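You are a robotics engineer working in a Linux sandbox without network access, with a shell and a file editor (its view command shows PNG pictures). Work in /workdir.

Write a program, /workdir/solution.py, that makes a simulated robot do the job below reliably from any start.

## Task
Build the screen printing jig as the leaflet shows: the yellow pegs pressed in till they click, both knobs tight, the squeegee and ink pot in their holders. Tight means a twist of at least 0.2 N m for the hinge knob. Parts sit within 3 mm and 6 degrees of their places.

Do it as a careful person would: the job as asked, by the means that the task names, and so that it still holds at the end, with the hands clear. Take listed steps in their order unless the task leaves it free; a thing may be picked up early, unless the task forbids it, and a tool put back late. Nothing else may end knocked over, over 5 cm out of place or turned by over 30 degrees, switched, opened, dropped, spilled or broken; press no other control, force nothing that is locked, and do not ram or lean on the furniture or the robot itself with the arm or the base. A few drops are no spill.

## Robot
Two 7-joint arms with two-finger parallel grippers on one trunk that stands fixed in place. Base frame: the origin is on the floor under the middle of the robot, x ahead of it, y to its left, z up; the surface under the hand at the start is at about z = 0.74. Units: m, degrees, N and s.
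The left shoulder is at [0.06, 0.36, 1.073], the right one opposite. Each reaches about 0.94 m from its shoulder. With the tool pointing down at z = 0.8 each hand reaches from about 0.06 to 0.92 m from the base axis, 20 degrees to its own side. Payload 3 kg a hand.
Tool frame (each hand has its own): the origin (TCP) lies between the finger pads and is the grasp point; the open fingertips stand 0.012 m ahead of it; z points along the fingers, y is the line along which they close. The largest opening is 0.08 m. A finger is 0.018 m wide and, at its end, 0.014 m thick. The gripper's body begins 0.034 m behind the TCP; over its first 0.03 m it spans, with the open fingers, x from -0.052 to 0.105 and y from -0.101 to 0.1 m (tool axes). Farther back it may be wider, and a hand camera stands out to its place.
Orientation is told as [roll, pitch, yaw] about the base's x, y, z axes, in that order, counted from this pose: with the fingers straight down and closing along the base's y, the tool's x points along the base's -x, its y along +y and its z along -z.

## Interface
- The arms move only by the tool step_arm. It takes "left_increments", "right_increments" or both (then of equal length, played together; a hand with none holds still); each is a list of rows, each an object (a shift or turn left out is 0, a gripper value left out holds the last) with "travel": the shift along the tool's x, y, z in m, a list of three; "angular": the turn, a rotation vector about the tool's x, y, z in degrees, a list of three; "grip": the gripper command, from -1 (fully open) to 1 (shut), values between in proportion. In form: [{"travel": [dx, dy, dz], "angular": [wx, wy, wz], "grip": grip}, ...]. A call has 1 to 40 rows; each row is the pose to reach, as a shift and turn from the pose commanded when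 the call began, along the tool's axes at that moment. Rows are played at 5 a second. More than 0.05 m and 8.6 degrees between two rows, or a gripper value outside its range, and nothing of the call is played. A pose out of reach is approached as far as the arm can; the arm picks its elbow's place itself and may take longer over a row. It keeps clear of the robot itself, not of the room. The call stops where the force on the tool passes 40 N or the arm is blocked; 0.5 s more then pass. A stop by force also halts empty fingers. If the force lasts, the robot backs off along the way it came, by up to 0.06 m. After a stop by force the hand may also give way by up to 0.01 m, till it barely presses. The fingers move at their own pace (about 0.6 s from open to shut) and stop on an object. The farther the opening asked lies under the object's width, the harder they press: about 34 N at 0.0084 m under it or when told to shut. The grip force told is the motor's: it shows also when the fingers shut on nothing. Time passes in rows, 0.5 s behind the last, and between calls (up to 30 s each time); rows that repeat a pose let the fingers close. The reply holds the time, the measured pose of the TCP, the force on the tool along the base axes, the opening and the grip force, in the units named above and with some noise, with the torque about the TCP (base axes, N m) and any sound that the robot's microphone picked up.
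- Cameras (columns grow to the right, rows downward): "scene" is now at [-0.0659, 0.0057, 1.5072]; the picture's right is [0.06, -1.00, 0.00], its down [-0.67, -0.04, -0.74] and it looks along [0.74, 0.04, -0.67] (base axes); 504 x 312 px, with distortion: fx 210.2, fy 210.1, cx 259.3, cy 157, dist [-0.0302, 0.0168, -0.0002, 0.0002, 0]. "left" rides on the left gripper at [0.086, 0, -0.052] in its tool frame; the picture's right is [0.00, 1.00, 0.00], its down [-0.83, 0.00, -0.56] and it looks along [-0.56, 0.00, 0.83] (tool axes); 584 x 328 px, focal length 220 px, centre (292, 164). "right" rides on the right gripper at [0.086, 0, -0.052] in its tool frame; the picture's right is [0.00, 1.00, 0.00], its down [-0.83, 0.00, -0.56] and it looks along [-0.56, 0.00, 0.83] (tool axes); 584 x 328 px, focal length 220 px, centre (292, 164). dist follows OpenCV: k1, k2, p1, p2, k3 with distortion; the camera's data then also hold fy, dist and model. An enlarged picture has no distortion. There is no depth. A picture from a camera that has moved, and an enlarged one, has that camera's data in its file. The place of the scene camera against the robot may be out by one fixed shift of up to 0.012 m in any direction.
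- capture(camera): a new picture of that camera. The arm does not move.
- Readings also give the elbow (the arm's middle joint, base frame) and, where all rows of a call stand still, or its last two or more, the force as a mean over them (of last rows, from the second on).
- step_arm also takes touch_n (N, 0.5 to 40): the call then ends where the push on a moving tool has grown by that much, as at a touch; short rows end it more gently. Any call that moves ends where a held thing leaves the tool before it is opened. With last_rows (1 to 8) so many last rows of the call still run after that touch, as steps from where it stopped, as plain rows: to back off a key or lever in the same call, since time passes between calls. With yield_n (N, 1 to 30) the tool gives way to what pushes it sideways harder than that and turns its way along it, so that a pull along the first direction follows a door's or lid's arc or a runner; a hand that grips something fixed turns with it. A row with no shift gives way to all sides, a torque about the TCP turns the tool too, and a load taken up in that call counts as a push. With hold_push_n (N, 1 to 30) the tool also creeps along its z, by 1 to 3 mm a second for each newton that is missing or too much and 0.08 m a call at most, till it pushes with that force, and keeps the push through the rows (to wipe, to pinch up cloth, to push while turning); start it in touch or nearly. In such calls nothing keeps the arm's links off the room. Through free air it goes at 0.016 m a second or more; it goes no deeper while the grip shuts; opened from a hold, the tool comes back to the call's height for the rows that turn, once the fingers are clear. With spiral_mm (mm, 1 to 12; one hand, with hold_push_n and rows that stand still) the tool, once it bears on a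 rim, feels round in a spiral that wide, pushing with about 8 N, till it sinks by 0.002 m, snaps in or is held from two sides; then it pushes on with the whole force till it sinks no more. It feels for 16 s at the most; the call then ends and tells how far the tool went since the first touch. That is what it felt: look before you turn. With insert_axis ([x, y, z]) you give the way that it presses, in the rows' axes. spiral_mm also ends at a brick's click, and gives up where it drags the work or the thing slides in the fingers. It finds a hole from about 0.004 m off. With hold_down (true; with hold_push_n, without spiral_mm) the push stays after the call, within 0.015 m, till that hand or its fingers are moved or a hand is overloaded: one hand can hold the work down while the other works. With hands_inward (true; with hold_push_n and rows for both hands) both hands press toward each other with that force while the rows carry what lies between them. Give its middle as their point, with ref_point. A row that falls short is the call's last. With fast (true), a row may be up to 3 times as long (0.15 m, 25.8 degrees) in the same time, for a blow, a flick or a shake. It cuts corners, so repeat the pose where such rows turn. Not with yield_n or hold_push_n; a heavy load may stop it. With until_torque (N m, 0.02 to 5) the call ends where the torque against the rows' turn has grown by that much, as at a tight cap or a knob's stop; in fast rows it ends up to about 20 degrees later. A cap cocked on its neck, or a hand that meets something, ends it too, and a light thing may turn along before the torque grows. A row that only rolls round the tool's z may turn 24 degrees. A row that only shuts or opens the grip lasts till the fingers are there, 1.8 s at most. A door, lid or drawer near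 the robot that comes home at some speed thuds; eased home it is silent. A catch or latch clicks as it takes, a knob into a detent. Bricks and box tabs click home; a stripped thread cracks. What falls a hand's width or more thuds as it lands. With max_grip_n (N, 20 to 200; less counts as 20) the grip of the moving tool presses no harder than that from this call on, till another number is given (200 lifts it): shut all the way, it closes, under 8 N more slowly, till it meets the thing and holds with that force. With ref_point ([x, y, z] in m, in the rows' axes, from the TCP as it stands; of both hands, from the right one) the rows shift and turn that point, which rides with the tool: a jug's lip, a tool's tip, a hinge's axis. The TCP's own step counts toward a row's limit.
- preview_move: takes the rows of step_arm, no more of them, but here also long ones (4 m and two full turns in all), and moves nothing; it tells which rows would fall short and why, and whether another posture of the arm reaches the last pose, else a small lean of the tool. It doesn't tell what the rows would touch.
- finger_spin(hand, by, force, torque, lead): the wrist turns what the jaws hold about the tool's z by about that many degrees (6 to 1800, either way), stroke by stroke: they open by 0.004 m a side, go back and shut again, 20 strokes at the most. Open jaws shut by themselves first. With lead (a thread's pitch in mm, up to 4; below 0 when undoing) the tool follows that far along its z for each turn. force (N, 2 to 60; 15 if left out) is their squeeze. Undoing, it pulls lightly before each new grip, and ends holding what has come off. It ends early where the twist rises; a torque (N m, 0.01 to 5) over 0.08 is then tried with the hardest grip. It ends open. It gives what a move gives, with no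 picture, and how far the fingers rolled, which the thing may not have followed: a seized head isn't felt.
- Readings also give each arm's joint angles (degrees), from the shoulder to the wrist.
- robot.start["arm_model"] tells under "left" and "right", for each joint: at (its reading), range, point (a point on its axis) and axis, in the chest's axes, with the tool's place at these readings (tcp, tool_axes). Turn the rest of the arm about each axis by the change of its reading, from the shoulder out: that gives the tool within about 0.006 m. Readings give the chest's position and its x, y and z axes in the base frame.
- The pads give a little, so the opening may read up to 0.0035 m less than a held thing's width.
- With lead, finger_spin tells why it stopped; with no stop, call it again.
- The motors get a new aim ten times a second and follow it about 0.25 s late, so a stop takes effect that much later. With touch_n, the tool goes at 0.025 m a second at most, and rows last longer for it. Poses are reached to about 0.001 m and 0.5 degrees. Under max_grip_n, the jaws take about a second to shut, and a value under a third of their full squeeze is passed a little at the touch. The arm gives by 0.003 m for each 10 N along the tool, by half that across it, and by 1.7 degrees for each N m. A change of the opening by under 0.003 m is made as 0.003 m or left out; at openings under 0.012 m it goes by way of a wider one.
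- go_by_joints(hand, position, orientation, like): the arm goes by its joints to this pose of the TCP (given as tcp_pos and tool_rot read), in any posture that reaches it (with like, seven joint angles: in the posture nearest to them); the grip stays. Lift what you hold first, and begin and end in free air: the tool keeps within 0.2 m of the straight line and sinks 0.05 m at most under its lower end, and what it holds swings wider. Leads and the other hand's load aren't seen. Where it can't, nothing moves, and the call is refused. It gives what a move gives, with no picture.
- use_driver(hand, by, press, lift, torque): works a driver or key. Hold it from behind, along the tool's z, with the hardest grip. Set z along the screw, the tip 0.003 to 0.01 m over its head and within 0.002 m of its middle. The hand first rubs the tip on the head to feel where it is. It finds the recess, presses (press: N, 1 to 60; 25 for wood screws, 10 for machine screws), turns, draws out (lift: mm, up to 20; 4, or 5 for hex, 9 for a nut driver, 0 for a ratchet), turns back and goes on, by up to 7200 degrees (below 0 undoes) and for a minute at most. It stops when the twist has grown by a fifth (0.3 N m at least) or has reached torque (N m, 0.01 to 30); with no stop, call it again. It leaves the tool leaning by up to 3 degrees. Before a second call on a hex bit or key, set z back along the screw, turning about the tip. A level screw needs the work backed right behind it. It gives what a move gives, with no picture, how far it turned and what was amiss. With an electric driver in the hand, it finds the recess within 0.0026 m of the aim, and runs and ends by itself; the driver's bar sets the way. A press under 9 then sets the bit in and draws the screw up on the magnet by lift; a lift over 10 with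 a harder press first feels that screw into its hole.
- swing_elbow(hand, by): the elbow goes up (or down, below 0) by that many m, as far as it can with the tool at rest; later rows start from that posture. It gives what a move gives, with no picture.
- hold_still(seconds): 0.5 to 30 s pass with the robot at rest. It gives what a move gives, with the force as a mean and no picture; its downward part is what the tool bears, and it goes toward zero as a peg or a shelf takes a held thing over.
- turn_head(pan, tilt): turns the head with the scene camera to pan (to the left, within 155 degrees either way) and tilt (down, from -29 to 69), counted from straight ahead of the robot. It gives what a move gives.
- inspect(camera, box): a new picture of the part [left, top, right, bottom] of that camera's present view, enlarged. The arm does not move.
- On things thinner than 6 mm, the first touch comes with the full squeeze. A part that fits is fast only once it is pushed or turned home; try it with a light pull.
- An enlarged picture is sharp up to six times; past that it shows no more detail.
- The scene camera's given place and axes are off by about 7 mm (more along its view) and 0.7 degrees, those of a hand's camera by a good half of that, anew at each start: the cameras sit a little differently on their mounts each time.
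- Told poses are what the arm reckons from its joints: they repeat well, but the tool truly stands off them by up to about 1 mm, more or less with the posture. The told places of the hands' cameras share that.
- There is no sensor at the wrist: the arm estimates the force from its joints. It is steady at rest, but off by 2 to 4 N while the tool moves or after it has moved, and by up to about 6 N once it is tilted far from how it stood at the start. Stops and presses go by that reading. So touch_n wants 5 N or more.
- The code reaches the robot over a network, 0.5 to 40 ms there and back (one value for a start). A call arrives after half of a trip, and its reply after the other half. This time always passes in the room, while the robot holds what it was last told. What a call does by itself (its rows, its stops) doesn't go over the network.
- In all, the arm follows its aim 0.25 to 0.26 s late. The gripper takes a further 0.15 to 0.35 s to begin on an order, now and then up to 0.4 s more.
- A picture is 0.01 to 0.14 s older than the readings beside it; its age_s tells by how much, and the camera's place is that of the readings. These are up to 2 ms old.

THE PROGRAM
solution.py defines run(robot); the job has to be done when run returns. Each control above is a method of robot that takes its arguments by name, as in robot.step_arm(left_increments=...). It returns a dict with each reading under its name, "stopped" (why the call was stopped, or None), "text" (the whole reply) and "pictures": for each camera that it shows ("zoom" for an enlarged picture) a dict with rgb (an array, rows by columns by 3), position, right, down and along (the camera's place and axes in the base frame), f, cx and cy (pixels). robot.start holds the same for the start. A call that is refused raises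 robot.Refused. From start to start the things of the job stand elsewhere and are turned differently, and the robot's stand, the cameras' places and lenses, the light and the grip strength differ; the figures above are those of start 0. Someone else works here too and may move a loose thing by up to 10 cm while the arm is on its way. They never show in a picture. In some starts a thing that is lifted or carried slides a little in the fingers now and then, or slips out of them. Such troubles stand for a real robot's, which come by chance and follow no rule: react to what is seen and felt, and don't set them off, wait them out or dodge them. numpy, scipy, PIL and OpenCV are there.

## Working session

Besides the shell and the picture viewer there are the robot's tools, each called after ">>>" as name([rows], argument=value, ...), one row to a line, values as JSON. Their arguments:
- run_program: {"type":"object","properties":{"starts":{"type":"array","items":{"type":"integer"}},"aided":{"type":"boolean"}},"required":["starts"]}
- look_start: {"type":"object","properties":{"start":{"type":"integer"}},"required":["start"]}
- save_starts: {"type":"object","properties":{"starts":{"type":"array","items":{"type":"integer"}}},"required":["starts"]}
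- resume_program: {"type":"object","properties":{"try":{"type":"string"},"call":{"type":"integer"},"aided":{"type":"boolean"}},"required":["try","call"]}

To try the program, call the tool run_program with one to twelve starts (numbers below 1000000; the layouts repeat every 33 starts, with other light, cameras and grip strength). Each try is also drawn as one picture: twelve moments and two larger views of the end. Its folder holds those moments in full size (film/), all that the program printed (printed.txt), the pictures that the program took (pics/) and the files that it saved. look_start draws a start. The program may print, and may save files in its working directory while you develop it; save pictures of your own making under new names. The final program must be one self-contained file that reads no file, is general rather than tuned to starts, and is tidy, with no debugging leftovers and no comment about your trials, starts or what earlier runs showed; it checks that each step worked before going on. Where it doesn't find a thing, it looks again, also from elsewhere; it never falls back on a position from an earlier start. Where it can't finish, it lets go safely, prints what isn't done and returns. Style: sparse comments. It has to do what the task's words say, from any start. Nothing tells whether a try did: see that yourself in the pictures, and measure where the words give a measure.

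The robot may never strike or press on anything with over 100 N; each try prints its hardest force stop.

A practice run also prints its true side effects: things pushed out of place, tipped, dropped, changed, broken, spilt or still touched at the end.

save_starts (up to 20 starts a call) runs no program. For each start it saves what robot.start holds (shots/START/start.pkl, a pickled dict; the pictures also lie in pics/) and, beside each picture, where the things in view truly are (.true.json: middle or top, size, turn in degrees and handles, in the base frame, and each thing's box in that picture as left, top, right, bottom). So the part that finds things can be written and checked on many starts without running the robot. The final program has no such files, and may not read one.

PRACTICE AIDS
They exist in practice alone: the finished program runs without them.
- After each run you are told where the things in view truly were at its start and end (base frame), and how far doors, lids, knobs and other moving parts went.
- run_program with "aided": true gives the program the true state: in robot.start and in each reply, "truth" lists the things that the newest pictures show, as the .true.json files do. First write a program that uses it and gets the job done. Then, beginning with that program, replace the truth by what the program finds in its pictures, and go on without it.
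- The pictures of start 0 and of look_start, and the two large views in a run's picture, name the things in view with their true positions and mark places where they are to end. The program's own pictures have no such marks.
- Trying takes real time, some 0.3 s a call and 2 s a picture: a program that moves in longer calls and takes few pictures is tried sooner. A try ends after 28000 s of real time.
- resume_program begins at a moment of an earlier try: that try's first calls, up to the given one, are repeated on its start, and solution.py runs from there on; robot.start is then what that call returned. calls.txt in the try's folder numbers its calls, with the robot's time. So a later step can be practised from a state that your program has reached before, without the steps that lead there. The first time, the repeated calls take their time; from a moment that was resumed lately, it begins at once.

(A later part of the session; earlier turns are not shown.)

>>> run_program(starts=[0,1,4,5,6,7,12], aided=true)

```text
start 0: the program ran to its end; ended at 2480 s after 1135 calls; force stops 0; side effects: none; picture: runs/016_start0/film.png
truly, at the start (base frame, m): printing jig base middle [0.732, 0.05, 0.771], turned -90.0 degrees; screen bumper middle [0.697, -0.305, 0.761], turned 44.0 degrees; tag platen middle [0.837, -0.389, 0.755], turned -44.0 degrees; hinge shim middle [0.667, 0.469, 0.758], turned 94.0 degrees; hinge block middle [0.632, 0.407, 0.759], turned -89.0 degrees; keeper plate middle [0.633, 0.354, 0.759], turned -89.0 degrees; hinge shim middle [0.627, -0.356, 0.752], turned 115.0 degrees; hinge block middle [0.629, -0.251, 0.759], turned -94.0 degrees; keeper plate middle [0.633, -0.198, 0.759], turned -94.0 degrees; tag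 screen middle [0.873, 0.39, 0.756], turned -173.0 degrees; tag squeegee middle [0.858, -0.257, 0.757], turned 60.0 degrees; sealed ink pot middle [0.635, 0.235, 0.77], turned -89.0 degrees; register peg middle [0.731, -0.144, 0.763], turned -94.0 degrees; register peg middle [0.691, -0.2, 0.755], turned -155.0 degrees; register peg middle [0.767, -0.225, 0.755], turned 49.0 degrees; hinge knob middle [0.634, 0.295, 0.757], turned -89.0 degrees
truly, at the end (base frame, m): printing jig base middle [0.725, 0.049, 0.771], turned -90.0 degrees; screen bumper middle [0.617, 0.051, 0.759], turned 42.0 degrees; tag platen middle [0.702, 0.05, 0.762], turned -90.0 degrees; hinge shim middle [0.801, 0.134, 0.759], turned 89.0 degrees; hinge block middle [0.801, 0.134, 0.774], turned -90.0 degrees; keeper plate middle [0.801, 0.134, 0.788], turned -90.0 degrees; hinge shim middle [0.8, -0.035, 0.759], turned 90.0 degrees; hinge block middle [0.8, -0.036, 0.774], turned -90.0 degrees; keeper plate middle [0.8, -0.036, 0.788], turned -90.0 degrees; tag screen middle [0.708, 0.049, 0.78], turned -90.0 degrees; tag squeegee middle [0.83, 0.049, 0.784], turned -90.0 degrees; sealed ink pot middle [0.642, -0.129, 0.77], turned 164.0 degrees; register peg middle [0.743, 0.086, 0.758], turned -95.0 degrees; register peg middle [0.637, 0.05, 0.759], turned -57.0 degrees; register peg middle [0.663, 0.086, 0.758], turned -173.0 degrees; hinge knob middle [0.823, 0.134, 0.8], turned -103.0 degrees
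Setback: the base is not where it was.
Setback: the base is not where it was.
Setback: the base is not where it was.
Setback: the base is not where it was.
Setback: the base is not where it was.
Setback: the base is not where it was.
Setback: the base is not where it was.
Setback: the base is not where it was.
Stopped: the base is not where it was.
Not done: 1 ink pot, 1 squeegee.

start 1: the program ran to its end; ended at 1760 s after 848 calls; force stops 3, the hardest at 58 N; side effects: none; picture: runs/016_start1/film.png
truly, at the start (base frame, m): printing jig base middle [0.732, -0.05, 0.771], turned -90.0 degrees; screen bumper middle [0.733, -0.422, 0.761], turned 57.0 degrees; tag platen middle [0.86, -0.403, 0.755], turned 10.0 degrees; hinge shim middle [0.727, 0.37, 0.752], turned 122.0 degrees; hinge block middle [0.65, 0.334, 0.759], turned -151.0 degrees; keeper plate middle [0.64, 0.214, 0.756], turned -131.0 degrees; hinge shim middle [0.627, -0.401, 0.76], turned -90.0 degrees; hinge block middle [0.638, -0.316, 0.759], turned -171.0 degrees; keeper plate middle [0.653, -0.479, 0.751], turned 98.0 degrees; tag screen middle [0.82, 0.237, 0.756], turned -89.0 degrees; tag squeegee middle [0.806, -0.203, 0.759], turned -151.0 degrees; sealed ink pot middle [0.648, 0.124, 0.77], turned -89.0 degrees; register peg middle [0.722, -0.235, 0.763], turned -90.0 degrees; register peg middle [0.66, -0.256, 0.755], turned 90.0 degrees; register peg middle [0.759, -0.382, 0.755], turned -23.0 degrees; hinge knob middle [0.734, 0.107, 0.757], turned -175.0 degrees
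truly, at the end (base frame, m): printing jig base middle [0.725, -0.05, 0.771], turned -88.0 degrees; screen bumper middle [0.617, -0.053, 0.759], turned -30.0 degrees; tag platen middle [0.703, -0.051, 0.762], turned 92.0 degrees; hinge shim middle [0.798, 0.037, 0.759], turned -88.0 degrees; hinge block middle [0.798, 0.037, 0.774], turned -88.0 degrees; keeper plate middle [0.797, 0.038, 0.788], turned 92.0 degrees; hinge shim middle [0.803, -0.133, 0.759], turned -89.0 degrees; hinge block middle [0.803, -0.132, 0.774], turned 92.0 degrees; keeper plate middle [0.803, -0.133, 0.788], turned 91.0 degrees; tag screen middle [0.709, -0.05, 0.78], turned -88.0 degrees; tag squeegee middle [0.829, -0.048, 0.784], turned -88.0 degrees; sealed ink pot middle [0.648, -0.143, 0.777], turned -110.0 degrees; register peg middle [0.741, -0.013, 0.759], turned -89.0 degrees; hinge knob middle [0.82, 0.038, 0.8], turned 167.0 degrees; hinge knob middle [0.824, -0.132, 0.8], turned 28.0 degrees; small yellow t-shirt middle [0.697, 0.558, 0.775], its own corners (two of the hem, then the upper outer ends) [[0.619, 0.551, 0.745], [0.691, 0.561, 0.745], [0.748, 0.457, 0.745], [0.643, 0.633, 0.745]], the middle of its top edge [0.782, 0.533, 0.749], 21% lying open
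Setback: the peg is not home in its seat.
Setback: the keeper slipped out.
Setback: the squeegee is not home in its seat.
Setback: the base is not where it was.
The jig is built.

start 4: the program ran to its end; ended at 1491 s after 660 calls; force stops 0; side effects: none; picture: runs/016_start4/film.png
truly, at the start (base frame, m): printing jig base middle [0.782, -0.15, 0.771], turned -90.0 degrees; screen bumper middle [0.793, -0.435, 0.761], turned 71.0 degrees; tag platen middle [0.895, -0.58, 0.755], turned 124.0 degrees; hinge shim middle [0.821, 0.274, 0.752], turned 99.0 degrees; hinge block middle [0.728, 0.236, 0.759], turned 178.0 degrees; keeper plate middle [0.695, 0.175, 0.751], turned -91.0 degrees; hinge shim middle [0.689, -0.593, 0.751], turned 14.0 degrees; hinge block middle [0.677, -0.448, 0.759], turned -90.0 degrees; keeper plate middle [0.677, -0.395, 0.759], turned -90.0 degrees; tag screen middle [0.865, 0.14, 0.756], turned -88.0 degrees; tag squeegee middle [0.885, -0.47, 0.757], turned 56.0 degrees; sealed ink pot middle [0.695, 0.026, 0.77], turned -88.0 degrees; register peg middle [0.772, -0.335, 0.763], turned -90.0 degrees; register peg middle [0.735, -0.388, 0.755], turned 54.0 degrees; register peg middle [0.813, -0.4, 0.755], turned 178.0 degrees; hinge knob middle [0.73, 0.092, 0.757], turned -21.0 degrees
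truly, at the end (base frame, m): printing jig base middle [0.774, -0.151, 0.771], turned -88.0 degrees; screen bumper middle [0.666, -0.155, 0.759], turned 29.0 degrees; hinge shim middle [0.846, -0.064, 0.759], turned -88.0 degrees; hinge block middle [0.845, -0.064, 0.774], turned 92.0 degrees; keeper plate middle [0.846, -0.063, 0.788], turned 92.0 degrees; hinge block middle [0.852, -0.233, 0.774], turned -88.0 degrees; keeper plate middle [0.852, -0.234, 0.788], turned -88.0 degrees; tag screen middle [0.757, -0.151, 0.78], turned -88.0 degrees; tag squeegee middle [0.878, -0.148, 0.784], turned -88.0 degrees; sealed ink pot middle [0.697, -0.245, 0.777], turned -65.0 degrees; register peg middle [0.79, -0.114, 0.758], turned -89.0 degrees; register peg middle [0.71, -0.117, 0.758], turned -85.0 degrees; hinge knob middle [0.868, -0.063, 0.8], turned -46.0 degrees; hinge knob middle [0.874, -0.232, 0.8], turned 121.0 degrees; small yellow t-shirt middle [0.746, 0.458, 0.775], its own corners (two of the hem, then the upper outer ends) [[0.669, 0.451, 0.745], [0.741, 0.461, 0.745], [0.797, 0.357, 0.745], [0.692, 0.533, 0.745]], the middle of its top edge [0.831, 0.434, 0.749], 21% lying open; jig fittings board middle [0.792, -0.445, 0.755], turned -90.0 degrees
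The jig is built.

start 5: the program ran to its end; ended at 1965 s after 925 calls; force stops 0; side effects: none; picture: runs/016_start5/film.png
truly, at the start (base frame, m): printing jig base middle [0.732, -0.05, 0.771], turned -90.0 degrees; screen bumper middle [0.723, -0.421, 0.756], turned -2.0 degrees; tag platen middle [0.819, -0.493, 0.755], turned -119.0 degrees; hinge shim middle [0.626, 0.364, 0.76], turned -91.0 degrees; hinge block middle [0.625, 0.311, 0.759], turned -91.0 degrees; keeper plate middle [0.667, 0.247, 0.751], turned -2.0 degrees; hinge shim middle [0.624, -0.473, 0.752], turned -45.0 degrees; hinge block middle [0.619, -0.342, 0.759], turned -92.0 degrees; keeper plate middle [0.621, -0.289, 0.759], turned -92.0 degrees; tag screen middle [0.797, 0.246, 0.756], turned -91.0 degrees; tag squeegee middle [0.755, -0.337, 0.761], turned 76.0 degrees; sealed ink pot middle [0.624, 0.115, 0.77], turned -100.0 degrees; register peg middle [0.697, -0.237, 0.755], turned -21.0 degrees; register peg middle [0.678, -0.306, 0.755], turned 40.0 degrees; register peg middle [0.714, -0.333, 0.763], turned -92.0 degrees; hinge knob middle [0.755, 0.386, 0.757], turned -8.0 degrees
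truly, at the end (base frame, m): printing jig base middle [0.724, -0.05, 0.771], turned -90.0 degrees; screen bumper middle [0.616, -0.05, 0.759], turned 66.0 degrees; hinge shim middle [0.799, 0.035, 0.759], turned -89.0 degrees; hinge block middle [0.799, 0.035, 0.774], turned -89.0 degrees; keeper plate middle [0.799, 0.035, 0.788], turned 90.0 degrees; hinge shim middle [0.8, -0.135, 0.759], turned -90.0 degrees; hinge block middle [0.8, -0.135, 0.774], turned -90.0 degrees; keeper plate middle [0.799, -0.135, 0.788], turned -90.0 degrees; tag screen middle [0.708, -0.051, 0.78], turned -90.0 degrees; tag squeegee middle [0.829, -0.05, 0.784], turned -90.0 degrees; sealed ink pot middle [0.645, -0.141, 0.777], turned -125.0 degrees; register peg middle [0.636, -0.05, 0.759], turned -40.0 degrees; hinge knob middle [0.821, 0.035, 0.8], turned -88.0 degrees; hinge knob middle [0.822, -0.135, 0.8], turned -100.0 degrees; small yellow t-shirt middle [0.697, 0.558, 0.775], its own corners (two of the hem, then the upper outer ends) [[0.619, 0.551, 0.745], [0.691, 0.561, 0.745], [0.748, 0.457, 0.745], [0.643, 0.633, 0.745]], the middle of its top edge [0.782, 0.533, 0.749], 21% lying open; jig fittings board middle [0.734, -0.343, 0.755], turned -92.0 degrees
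Setback: the base is not where it was.
Setback: the base is not where it was.
Setback: the base is not where it was.
Setback: the base is not where it was.
Setback: the base is not where it was.
Setback: the base is not where it was.
The jig is built.

start 6: the program ran to its end; ended at 1419 s after 608 calls; force stops 0; side effects: none; picture: runs/016_start6/film.png
truly, at the start (base frame, m): printing jig base middle [0.771, -0.01, 0.771], turned -2.0 degrees; screen bumper middle [0.749, -0.318, 0.761], turned -4.0 degrees; tag platen middle [0.838, -0.429, 0.755], turned -154.0 degrees; hinge shim middle [0.677, 0.41, 0.76], turned -90.0 degrees; hinge block middle [0.803, 0.432, 0.759], turned 61.0 degrees; keeper plate middle [0.677, 0.304, 0.759], turned -90.0 degrees; hinge shim middle [0.701, -0.389, 0.752], turned -72.0 degrees; hinge block middle [0.677, -0.298, 0.759], turned -90.0 degrees; keeper plate middle [0.677, -0.245, 0.759], turned -90.0 degrees; tag screen middle [0.851, 0.295, 0.756], turned -90.0 degrees; tag squeegee middle [0.89, -0.324, 0.775], turned -19.0 degrees; sealed ink pot middle [0.68, 0.16, 0.77], turned 52.0 degrees; register peg middle [0.808, -0.194, 0.755], turned -127.0 degrees; register peg middle [0.772, -0.235, 0.763], turned -90.0 degrees; register peg middle [0.814, -0.27, 0.755], turned 57.0 degrees; hinge knob middle [0.677, 0.245, 0.757], turned -90.0 degrees
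truly, at the end (base frame, m): printing jig base middle [0.713, -0.012, 0.771], turned 1.0 degrees; screen bumper middle [0.716, -0.12, 0.759], turned 43.0 degrees; tag platen middle [0.714, -0.035, 0.762], turned -179.0 degrees; hinge shim middle [0.796, 0.065, 0.759], turned -179.0 degrees; hinge block middle [0.796, 0.066, 0.774], turned 2.0 degrees; keeper plate middle [0.796, 0.065, 0.788], turned -179.0 degrees; hinge block middle [0.626, 0.061, 0.774], turned 1.0 degrees; keeper plate middle [0.627, 0.06, 0.788], turned 1.0 degrees; tag screen middle [0.713, -0.028, 0.78], turned 2.0 degrees; tag squeegee middle [0.709, 0.093, 0.784], turned 1.0 degrees; sealed ink pot middle [0.806, -0.09, 0.777], turned 49.0 degrees; register peg middle [0.678, -0.076, 0.758], turned -79.0 degrees; register peg middle [0.676, 0.004, 0.758], turned -85.0 degrees; register peg middle [0.715, -0.101, 0.758], turned -54.0 degrees; hinge knob middle [0.795, 0.087, 0.8], turned -102.0 degrees; hinge knob middle [0.626, 0.083, 0.8], turned -110.0 degrees
The jig is built.

start 7: the program ran to its end; ended at 2262 s after 1108 calls; force stops 0; side effects: none; picture: runs/016_start7/film.png
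truly, at the start (base frame, m): printing jig base middle [0.782, -0.15, 0.771], turned -90.0 degrees; screen bumper middle [0.804, -0.413, 0.761], turned -29.0 degrees; tag platen middle [0.853, -0.591, 0.755], turned 93.0 degrees; hinge shim middle [0.684, 0.262, 0.76], turned -90.0 degrees; hinge block middle [0.684, 0.209, 0.759], turned -90.0 degrees; keeper plate middle [0.684, 0.156, 0.759], turned -90.0 degrees; hinge shim middle [0.674, -0.506, 0.76], turned -88.0 degrees; hinge block middle [0.672, -0.453, 0.759], turned -88.0 degrees; keeper plate middle [0.738, -0.584, 0.751], turned 25.0 degrees; tag screen middle [0.853, 0.127, 0.756], turned -90.0 degrees; tag squeegee middle [0.918, -0.44, 0.775], turned 111.0 degrees; sealed ink pot middle [0.681, 0.012, 0.77], turned 127.0 degrees; register peg middle [0.723, -0.338, 0.755], turned -42.0 degrees; register peg middle [0.774, -0.526, 0.755], turned 15.0 degrees; register peg middle [0.812, -0.522, 0.755], turned -27.0 degrees; hinge knob middle [0.705, 0.109, 0.757], turned -133.0 degrees
truly, at the end (base frame, m): printing jig base middle [0.776, -0.151, 0.771], turned -88.0 degrees; screen bumper middle [0.667, -0.154, 0.759], turned -43.0 degrees; hinge shim middle [0.848, -0.064, 0.759], turned -88.0 degrees; hinge block middle [0.849, -0.064, 0.774], turned -89.0 degrees; keeper plate middle [0.848, -0.064, 0.788], turned -89.0 degrees; hinge shim middle [0.853, -0.234, 0.759], turned -89.0 degrees; hinge block middle [0.854, -0.233, 0.774], turned -89.0 degrees; keeper plate middle [0.853, -0.234, 0.788], turned -89.0 degrees; tag screen middle [0.76, -0.151, 0.78], turned -89.0 degrees; tag squeegee middle [0.88, -0.149, 0.784], turned 92.0 degrees; sealed ink pot middle [0.715, 0.026,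 0.77], turned 151.0 degrees; register peg middle [0.712, -0.116, 0.758], turned 137.0 degrees; hinge knob middle [0.871, -0.063, 0.8], turned -149.0 degrees; hinge knob middle [0.875, -0.233, 0.8], turned -132.0 degrees; small yellow t-shirt middle [0.746, 0.458, 0.775], its own corners (two of the hem, then the upper outer ends) [[0.669, 0.451, 0.745], [0.741, 0.461, 0.745], [0.797, 0.357, 0.745], [0.692, 0.533, 0.745]], the middle of its top edge [0.831, 0.434, 0.749], 21% lying open; jig fittings board middle [0.787, -0.447, 0.755], turned -88.0 degrees
Setback: the peg is not where it was.
Setback: the peg slipped out.
Setback: the platen has gone from its place.
Setback: the platen has gone from its place.
Setback: the platen has gone from its place.
Setback: the platen has gone from its place.
Setback: the base is not where it was.
Setback: the base is not where it was.
Setback: the base is not where it was.
Setback: the base is not where it was.
Setback: the base is not where it was.
Setback: the base is not where it was.
Setback: the base is not where it was.
Setback: the base is not where it was.
Stopped: the base is not where it was.
Not done: 1 ink pot, 1 squeegee.

start 12: the program ran to its end; ended at 1546 s after 717 calls; force stops 0; side effects: none; picture: runs/016_start12/film.png
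truly, at the start (base frame, m): printing jig base middle [0.732, 0.05, 0.771], turned -90.0 degrees; screen bumper middle [0.722, -0.285, 0.764], turned -90.0 degrees; tag platen middle [0.879, -0.322, 0.755], turned 44.0 degrees; hinge shim middle [0.627, 0.46, 0.76], turned -90.0 degrees; hinge block middle [0.627, 0.407, 0.759], turned -90.0 degrees; keeper plate middle [0.668, 0.308, 0.751], turned 171.0 degrees; hinge shim middle [0.653, -0.393, 0.751], turned -54.0 degrees; hinge block middle [0.627, -0.248, 0.759], turned -90.0 degrees; keeper plate middle [0.624, -0.111, 0.751], turned -138.0 degrees; tag screen middle [0.821, 0.378, 0.756], turned -17.0 degrees; tag squeegee middle [0.812, -0.185, 0.777], turned -90.0 degrees; sealed ink pot middle [0.621, 0.264, 0.77], turned 6.0 degrees; register peg middle [0.763, -0.124, 0.755], turned 151.0 degrees; register peg middle [0.687, -0.168, 0.755], turned -52.0 degrees; register peg middle [0.752, -0.213, 0.755], turned -49.0 degrees; hinge knob middle [0.684, 0.219, 0.757], turned -92.0 degrees
truly, at the end (base frame, m): printing jig base middle [0.718, 0.048, 0.771], turned -94.0 degrees; screen bumper middle [0.61, 0.056, 0.759], turned -143.0 degrees; tag platen middle [0.695, 0.05, 0.762], turned 86.0 degrees; hinge shim middle [0.8, 0.128, 0.759], turned -94.0 degrees; hinge block middle [0.799, 0.128, 0.774], turned -94.0 degrees; keeper plate middle [0.799, 0.127, 0.788], turned -94.0 degrees; hinge shim middle [0.787, -0.042, 0.759], turned 86.0 degrees; hinge block middle [0.787, -0.042, 0.774], turned -94.0 degrees; keeper plate middle [0.787, -0.042, 0.788], turned 85.0 degrees; tag screen middle [0.701, 0.049, 0.78], turned -94.0 degrees; tag squeegee middle [0.822, 0.04, 0.784], turned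 86.0 degrees; sealed ink pot middle [0.632, -0.036, 0.777], turned -30.0 degrees; register peg middle [0.738, 0.083, 0.758], turned -167.0 degrees; register peg middle [0.658, 0.089, 0.758], turned -75.0 degrees; register peg middle [0.63, 0.054, 0.759], turned -163.0 degrees; hinge knob middle [0.821, 0.126, 0.8], turned -109.0 degrees
Setback: the block is not where it was.
Setback: the screen slipped out.
Setback: the keeper slipped out.
The jig is built.
```

```bash
cd /workdir; cp -r src /tmp/src_016; grep -h "real time" runs/016*/log.txt | tr '\n' ' '; for s in 0 5 7 1; do echo == $s; grep -n -B4 '!' runs/016_start$s/ev.txt | grep -v SNAP | grep -A0 -E '!|look_in_hand|pick' | sed -E 's/^[0-9]+[-:]//; s/ +/ /g' | cut -c1-170 | head -${N:-9}; done; ls runs/016_start{0,5,7,1}/ov/*fail* | tr '\n' ' ' | sed 's/runs.016_//g'
```

```text
real time 3758.8662362098694 real time 2655.152000427246 real time 2347.2921001911163 real time 2280.188463449478 real time 2858.856468439102 real time 2167.351696252823 real time 3008.8425471782684 == 0
686 t1569 ! follow_base the base is not where it was base[723.2 45.6 773.0] y0.3 t0.0 s0.11 e[-1.8 -3.4 -0.0]
--
692 t1582 ! follow_base the base is not where it was base[725.4 55.9 773.0] y-0.6 t0.0 s0.16 e[0.4 6.9 -0.0]
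701 t1597 ! follow_base the base is not where it was base[725.1 49.4 772.9] y-0.6 t0.0 s0.27 e[0.1 0.4 -0.1]
--
747 t1697 ! follow_base the base is not where it was base[723.2 45.7 772.9] y0.3 t0.0 s0.12 e[-1.8 -3.3 -0.1]
--
753 t1710 ! follow_base the base is not where it was base[725.7 55.8 773.0] y-0.5 t0.0 s0.15 e[0.7 6.8 -0.0]
762 t1725 ! follow_base the base is not where it was base[725.2 49.5 772.9] y-0.6 t0.0 s0.25 e[0.2 0.5 -0.1]
== 5
665 t1526 ! follow_base the base is not where it was base[724.1 -49.9 773.3] y0.1 t0.0 s0.21 e[0.1 0.1 0.3]
--
689 t1561 > pick ink pot[644.9 -142.0 777.6] y1.3 t2.7 s0.77 e[0.9 -1.0 0.6] R seat c0.0 w32 tilt3 at[-0 0 25] z[0.0 0.0 -1.0]
--
699 t1577 = look_in_hand ink pot[649.9 -141.7 803.6] y90.0 t1.4 s0.72 e[-0.1 0.3 0.6] in [-0.2 0.6 24.6][-0.1 179.5 -2.2] 
699 t1577 ! follow_base the base is not where it was base[724.7 -55.5 773.4] y-0.3 t0.0 s0.14 e[0.7 -5.5 0.4]
--
702 t1582 = look_in_hand ink pot[651.4 -220.4 800.6] y59.9 t0.5 s0.75 e[0.4 -0.4 0.6] in [-0.2 0.8 24.7][-0.3 179.3 -2.5] 
710 t1595 ! follow_base the base is not where it was base[724.1 -50.3 773.3] y0.2 t0.0 s0.24 e[0.1 -0.3 0.3]
== 7
84 t182 > pick peg[812.3 -521.6 755.8] y-115.8 t90.0 s0.80 e[0.3 0.4 0.8] R hand over c4.6 w7 tilt8 at[8 0 -2] z[-1.0 0.0 -0.1]
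86 t186 ! pick the peg is not where it was peg[812.3 -521.6 755.8] y-115.8 t90.0 s0.00
--
94 t203 > pick peg[832.3 -474.9 756.2] y-123.0 t70.1 s0.56 e[-0.7 -0.9 1.2] R seat c3.4 w14 tilt25 at[-6 0 26] z[0.7 0.0 -0.7]
--
103 t221 ! line_up the peg slipped out peg[832.5 -473.3 756.2] y-121.7 t70.3 s0.52
--
775 t1628 ! follow_base the base is not where it was base[677.6 -159.5 773.6] y0.1 t0.0 s0.11 e[-7.4 -6.5 0.6]
--
== 1
521 t886 > pick keeper[652.7 -479.0 751.5] y7.9 t0.1 s0.87 e[0.7 0.0 0.5] R seat c1.1 w22 tilt0 at[-0 0 15] z[0.0 0.0 -1.0]
--
529 t898 ! pick the keeper slipped out keeper[652.3 -478.9 751.4] y7.8 t0.1 s0.98 e[0.3 -1.9 0.4]
--
754 t1608 ! follow_base the base is not where it was base[662.6 -58.8 773.4] y0.5 t0.0 s0.11 e[-8.4 -7.8 0.4]
--
769 t1642 ! follow_base the base is not where it was base[725.0 -50.0 773.4] y1.5 t0.0 s0.23 e[0.0 -0.1 0.4]
--
793 t1677 > pick ink pot[647.2 -142.6 777.8] y-93.6 t0.1 s0.86 e[0.2 0.4 0.8] R seat c0.0 w32 tilt0 at[-0 0 25] z[0.0 0.0 -1.0]
start0/ov/0686_fail_follow_base.jpg start0/ov/0692_fail_follow_base.jpg start0/ov/0701_fail_follow_base.jpg start0/ov/0747_fail_follow_base.jpg start0/ov/0753_fail_follow_base.jpg start0/ov/0762_fail_follow_base.jpg start0/ov/0820_fail_follow_base.jpg start0/ov/0826_fail_follow_base.jpg start0/ov/0835_fail_follow_base.jpg start0/ov/0887_fail_follow_base.jpg start0/ov/0893_fail_follow_base.jpg start0/ov/0902_fail_follow_base.jpg start0/ov/0949_fail_follow_base.jpg start0/ov/0955_fail_follow_base.jpg start0/ov/0964_fail_follow_base.jpg start0/ov/1010_fail_follow_base.jpg start0/ov/1016_fail_follow_base.jpg start0/ov/1025_fail_follow_base.jpg start0/ov/1074_fail_follow_base.jpg start0/ov/1083_fail_follow_base.jpg start0/ov/1086_fail_follow_base.jpg start0/ov/1095_fail_follow_base.jpg start0/ov/1111_fail_follow_base.jpg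 start0/ov/1124_fail_follow_base.jpg start0/ov/1133_fail_follow_base.jpg start1/ov/0529_fail_pick.jpg start1/ov/0754_fail_follow_base.jpg start1/ov/0769_fail_follow_base.jpg start1/ov/0803_fail_follow_base.jpg start5/ov/0665_fail_follow_base.jpg start5/ov/0699_fail_follow_base.jpg start5/ov/0710_fail_follow_base.jpg start5/ov/0734_fail_follow_base.jpg start5/ov/0745_fail_follow_base.jpg start5/ov/0769_fail_follow_base.jpg start5/ov/0780_fail_follow_base.jpg start5/ov/0804_fail_follow_base.jpg start5/ov/0815_fail_follow_base.jpg start5/ov/0839_fail_follow_base.jpg start5/ov/0850_fail_follow_base.jpg start5/ov/0874_fail_follow_base.jpg start7/ov/0086_fail_pick.jpg start7/ov/0103_fail_line_up.jpg start7/ov/0775_fail_follow_base.jpg start7/ov/0790_fail_follow_base.jpg start7/ov/0824_fail_follow_base.jpg start7/ov/0835_fail_follow_base.jpg start7/ov/0862_fail_follow_base.jpg start7/ov/0873_fail_follow_base.jpg start7/ov/0899_fail_follow_base.jpg start7/ov/0910_fail_follow_base.jpg start7/ov/0937_fail_follow_base.jpg start7/ov/0948_fail_follow_base.jpg start7/ov/0974_fail_follow_base.jpg start7/ov/0985_fail_follow_base.jpg start7/ov/1012_fail_follow_base.jpg start7/ov/1023_fail_follow_base.jpg start7/ov/1049_fail_follow_base.jpg start7/ov/1060_fail_follow_base.jpg start7/ov/1087_fail_follow_base.jpg start7/ov/1098_fail_follow_base.jpg 
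```

```bash
cd /workdir && wc -l src/*.py && ls runs | tail -20
```

```text
   270 src/10_geometry.py
   182 src/15_parts.py
    38 src/17_hand.py
   398 src/20_vision.py
   239 src/30_arm.py
   249 src/40_plan.py
   276 src/50_bench.py
   616 src/60_job.py
  2268 total
013_start7
014_start0
014_start1
014_start2
014_start4
014_start6
014_start7
015_start0
015_start11
015_start2
015_start3
015_start6
015_start9
016_start0
016_start1
016_start12
016_start4
016_start5
016_start6
016_start7
```

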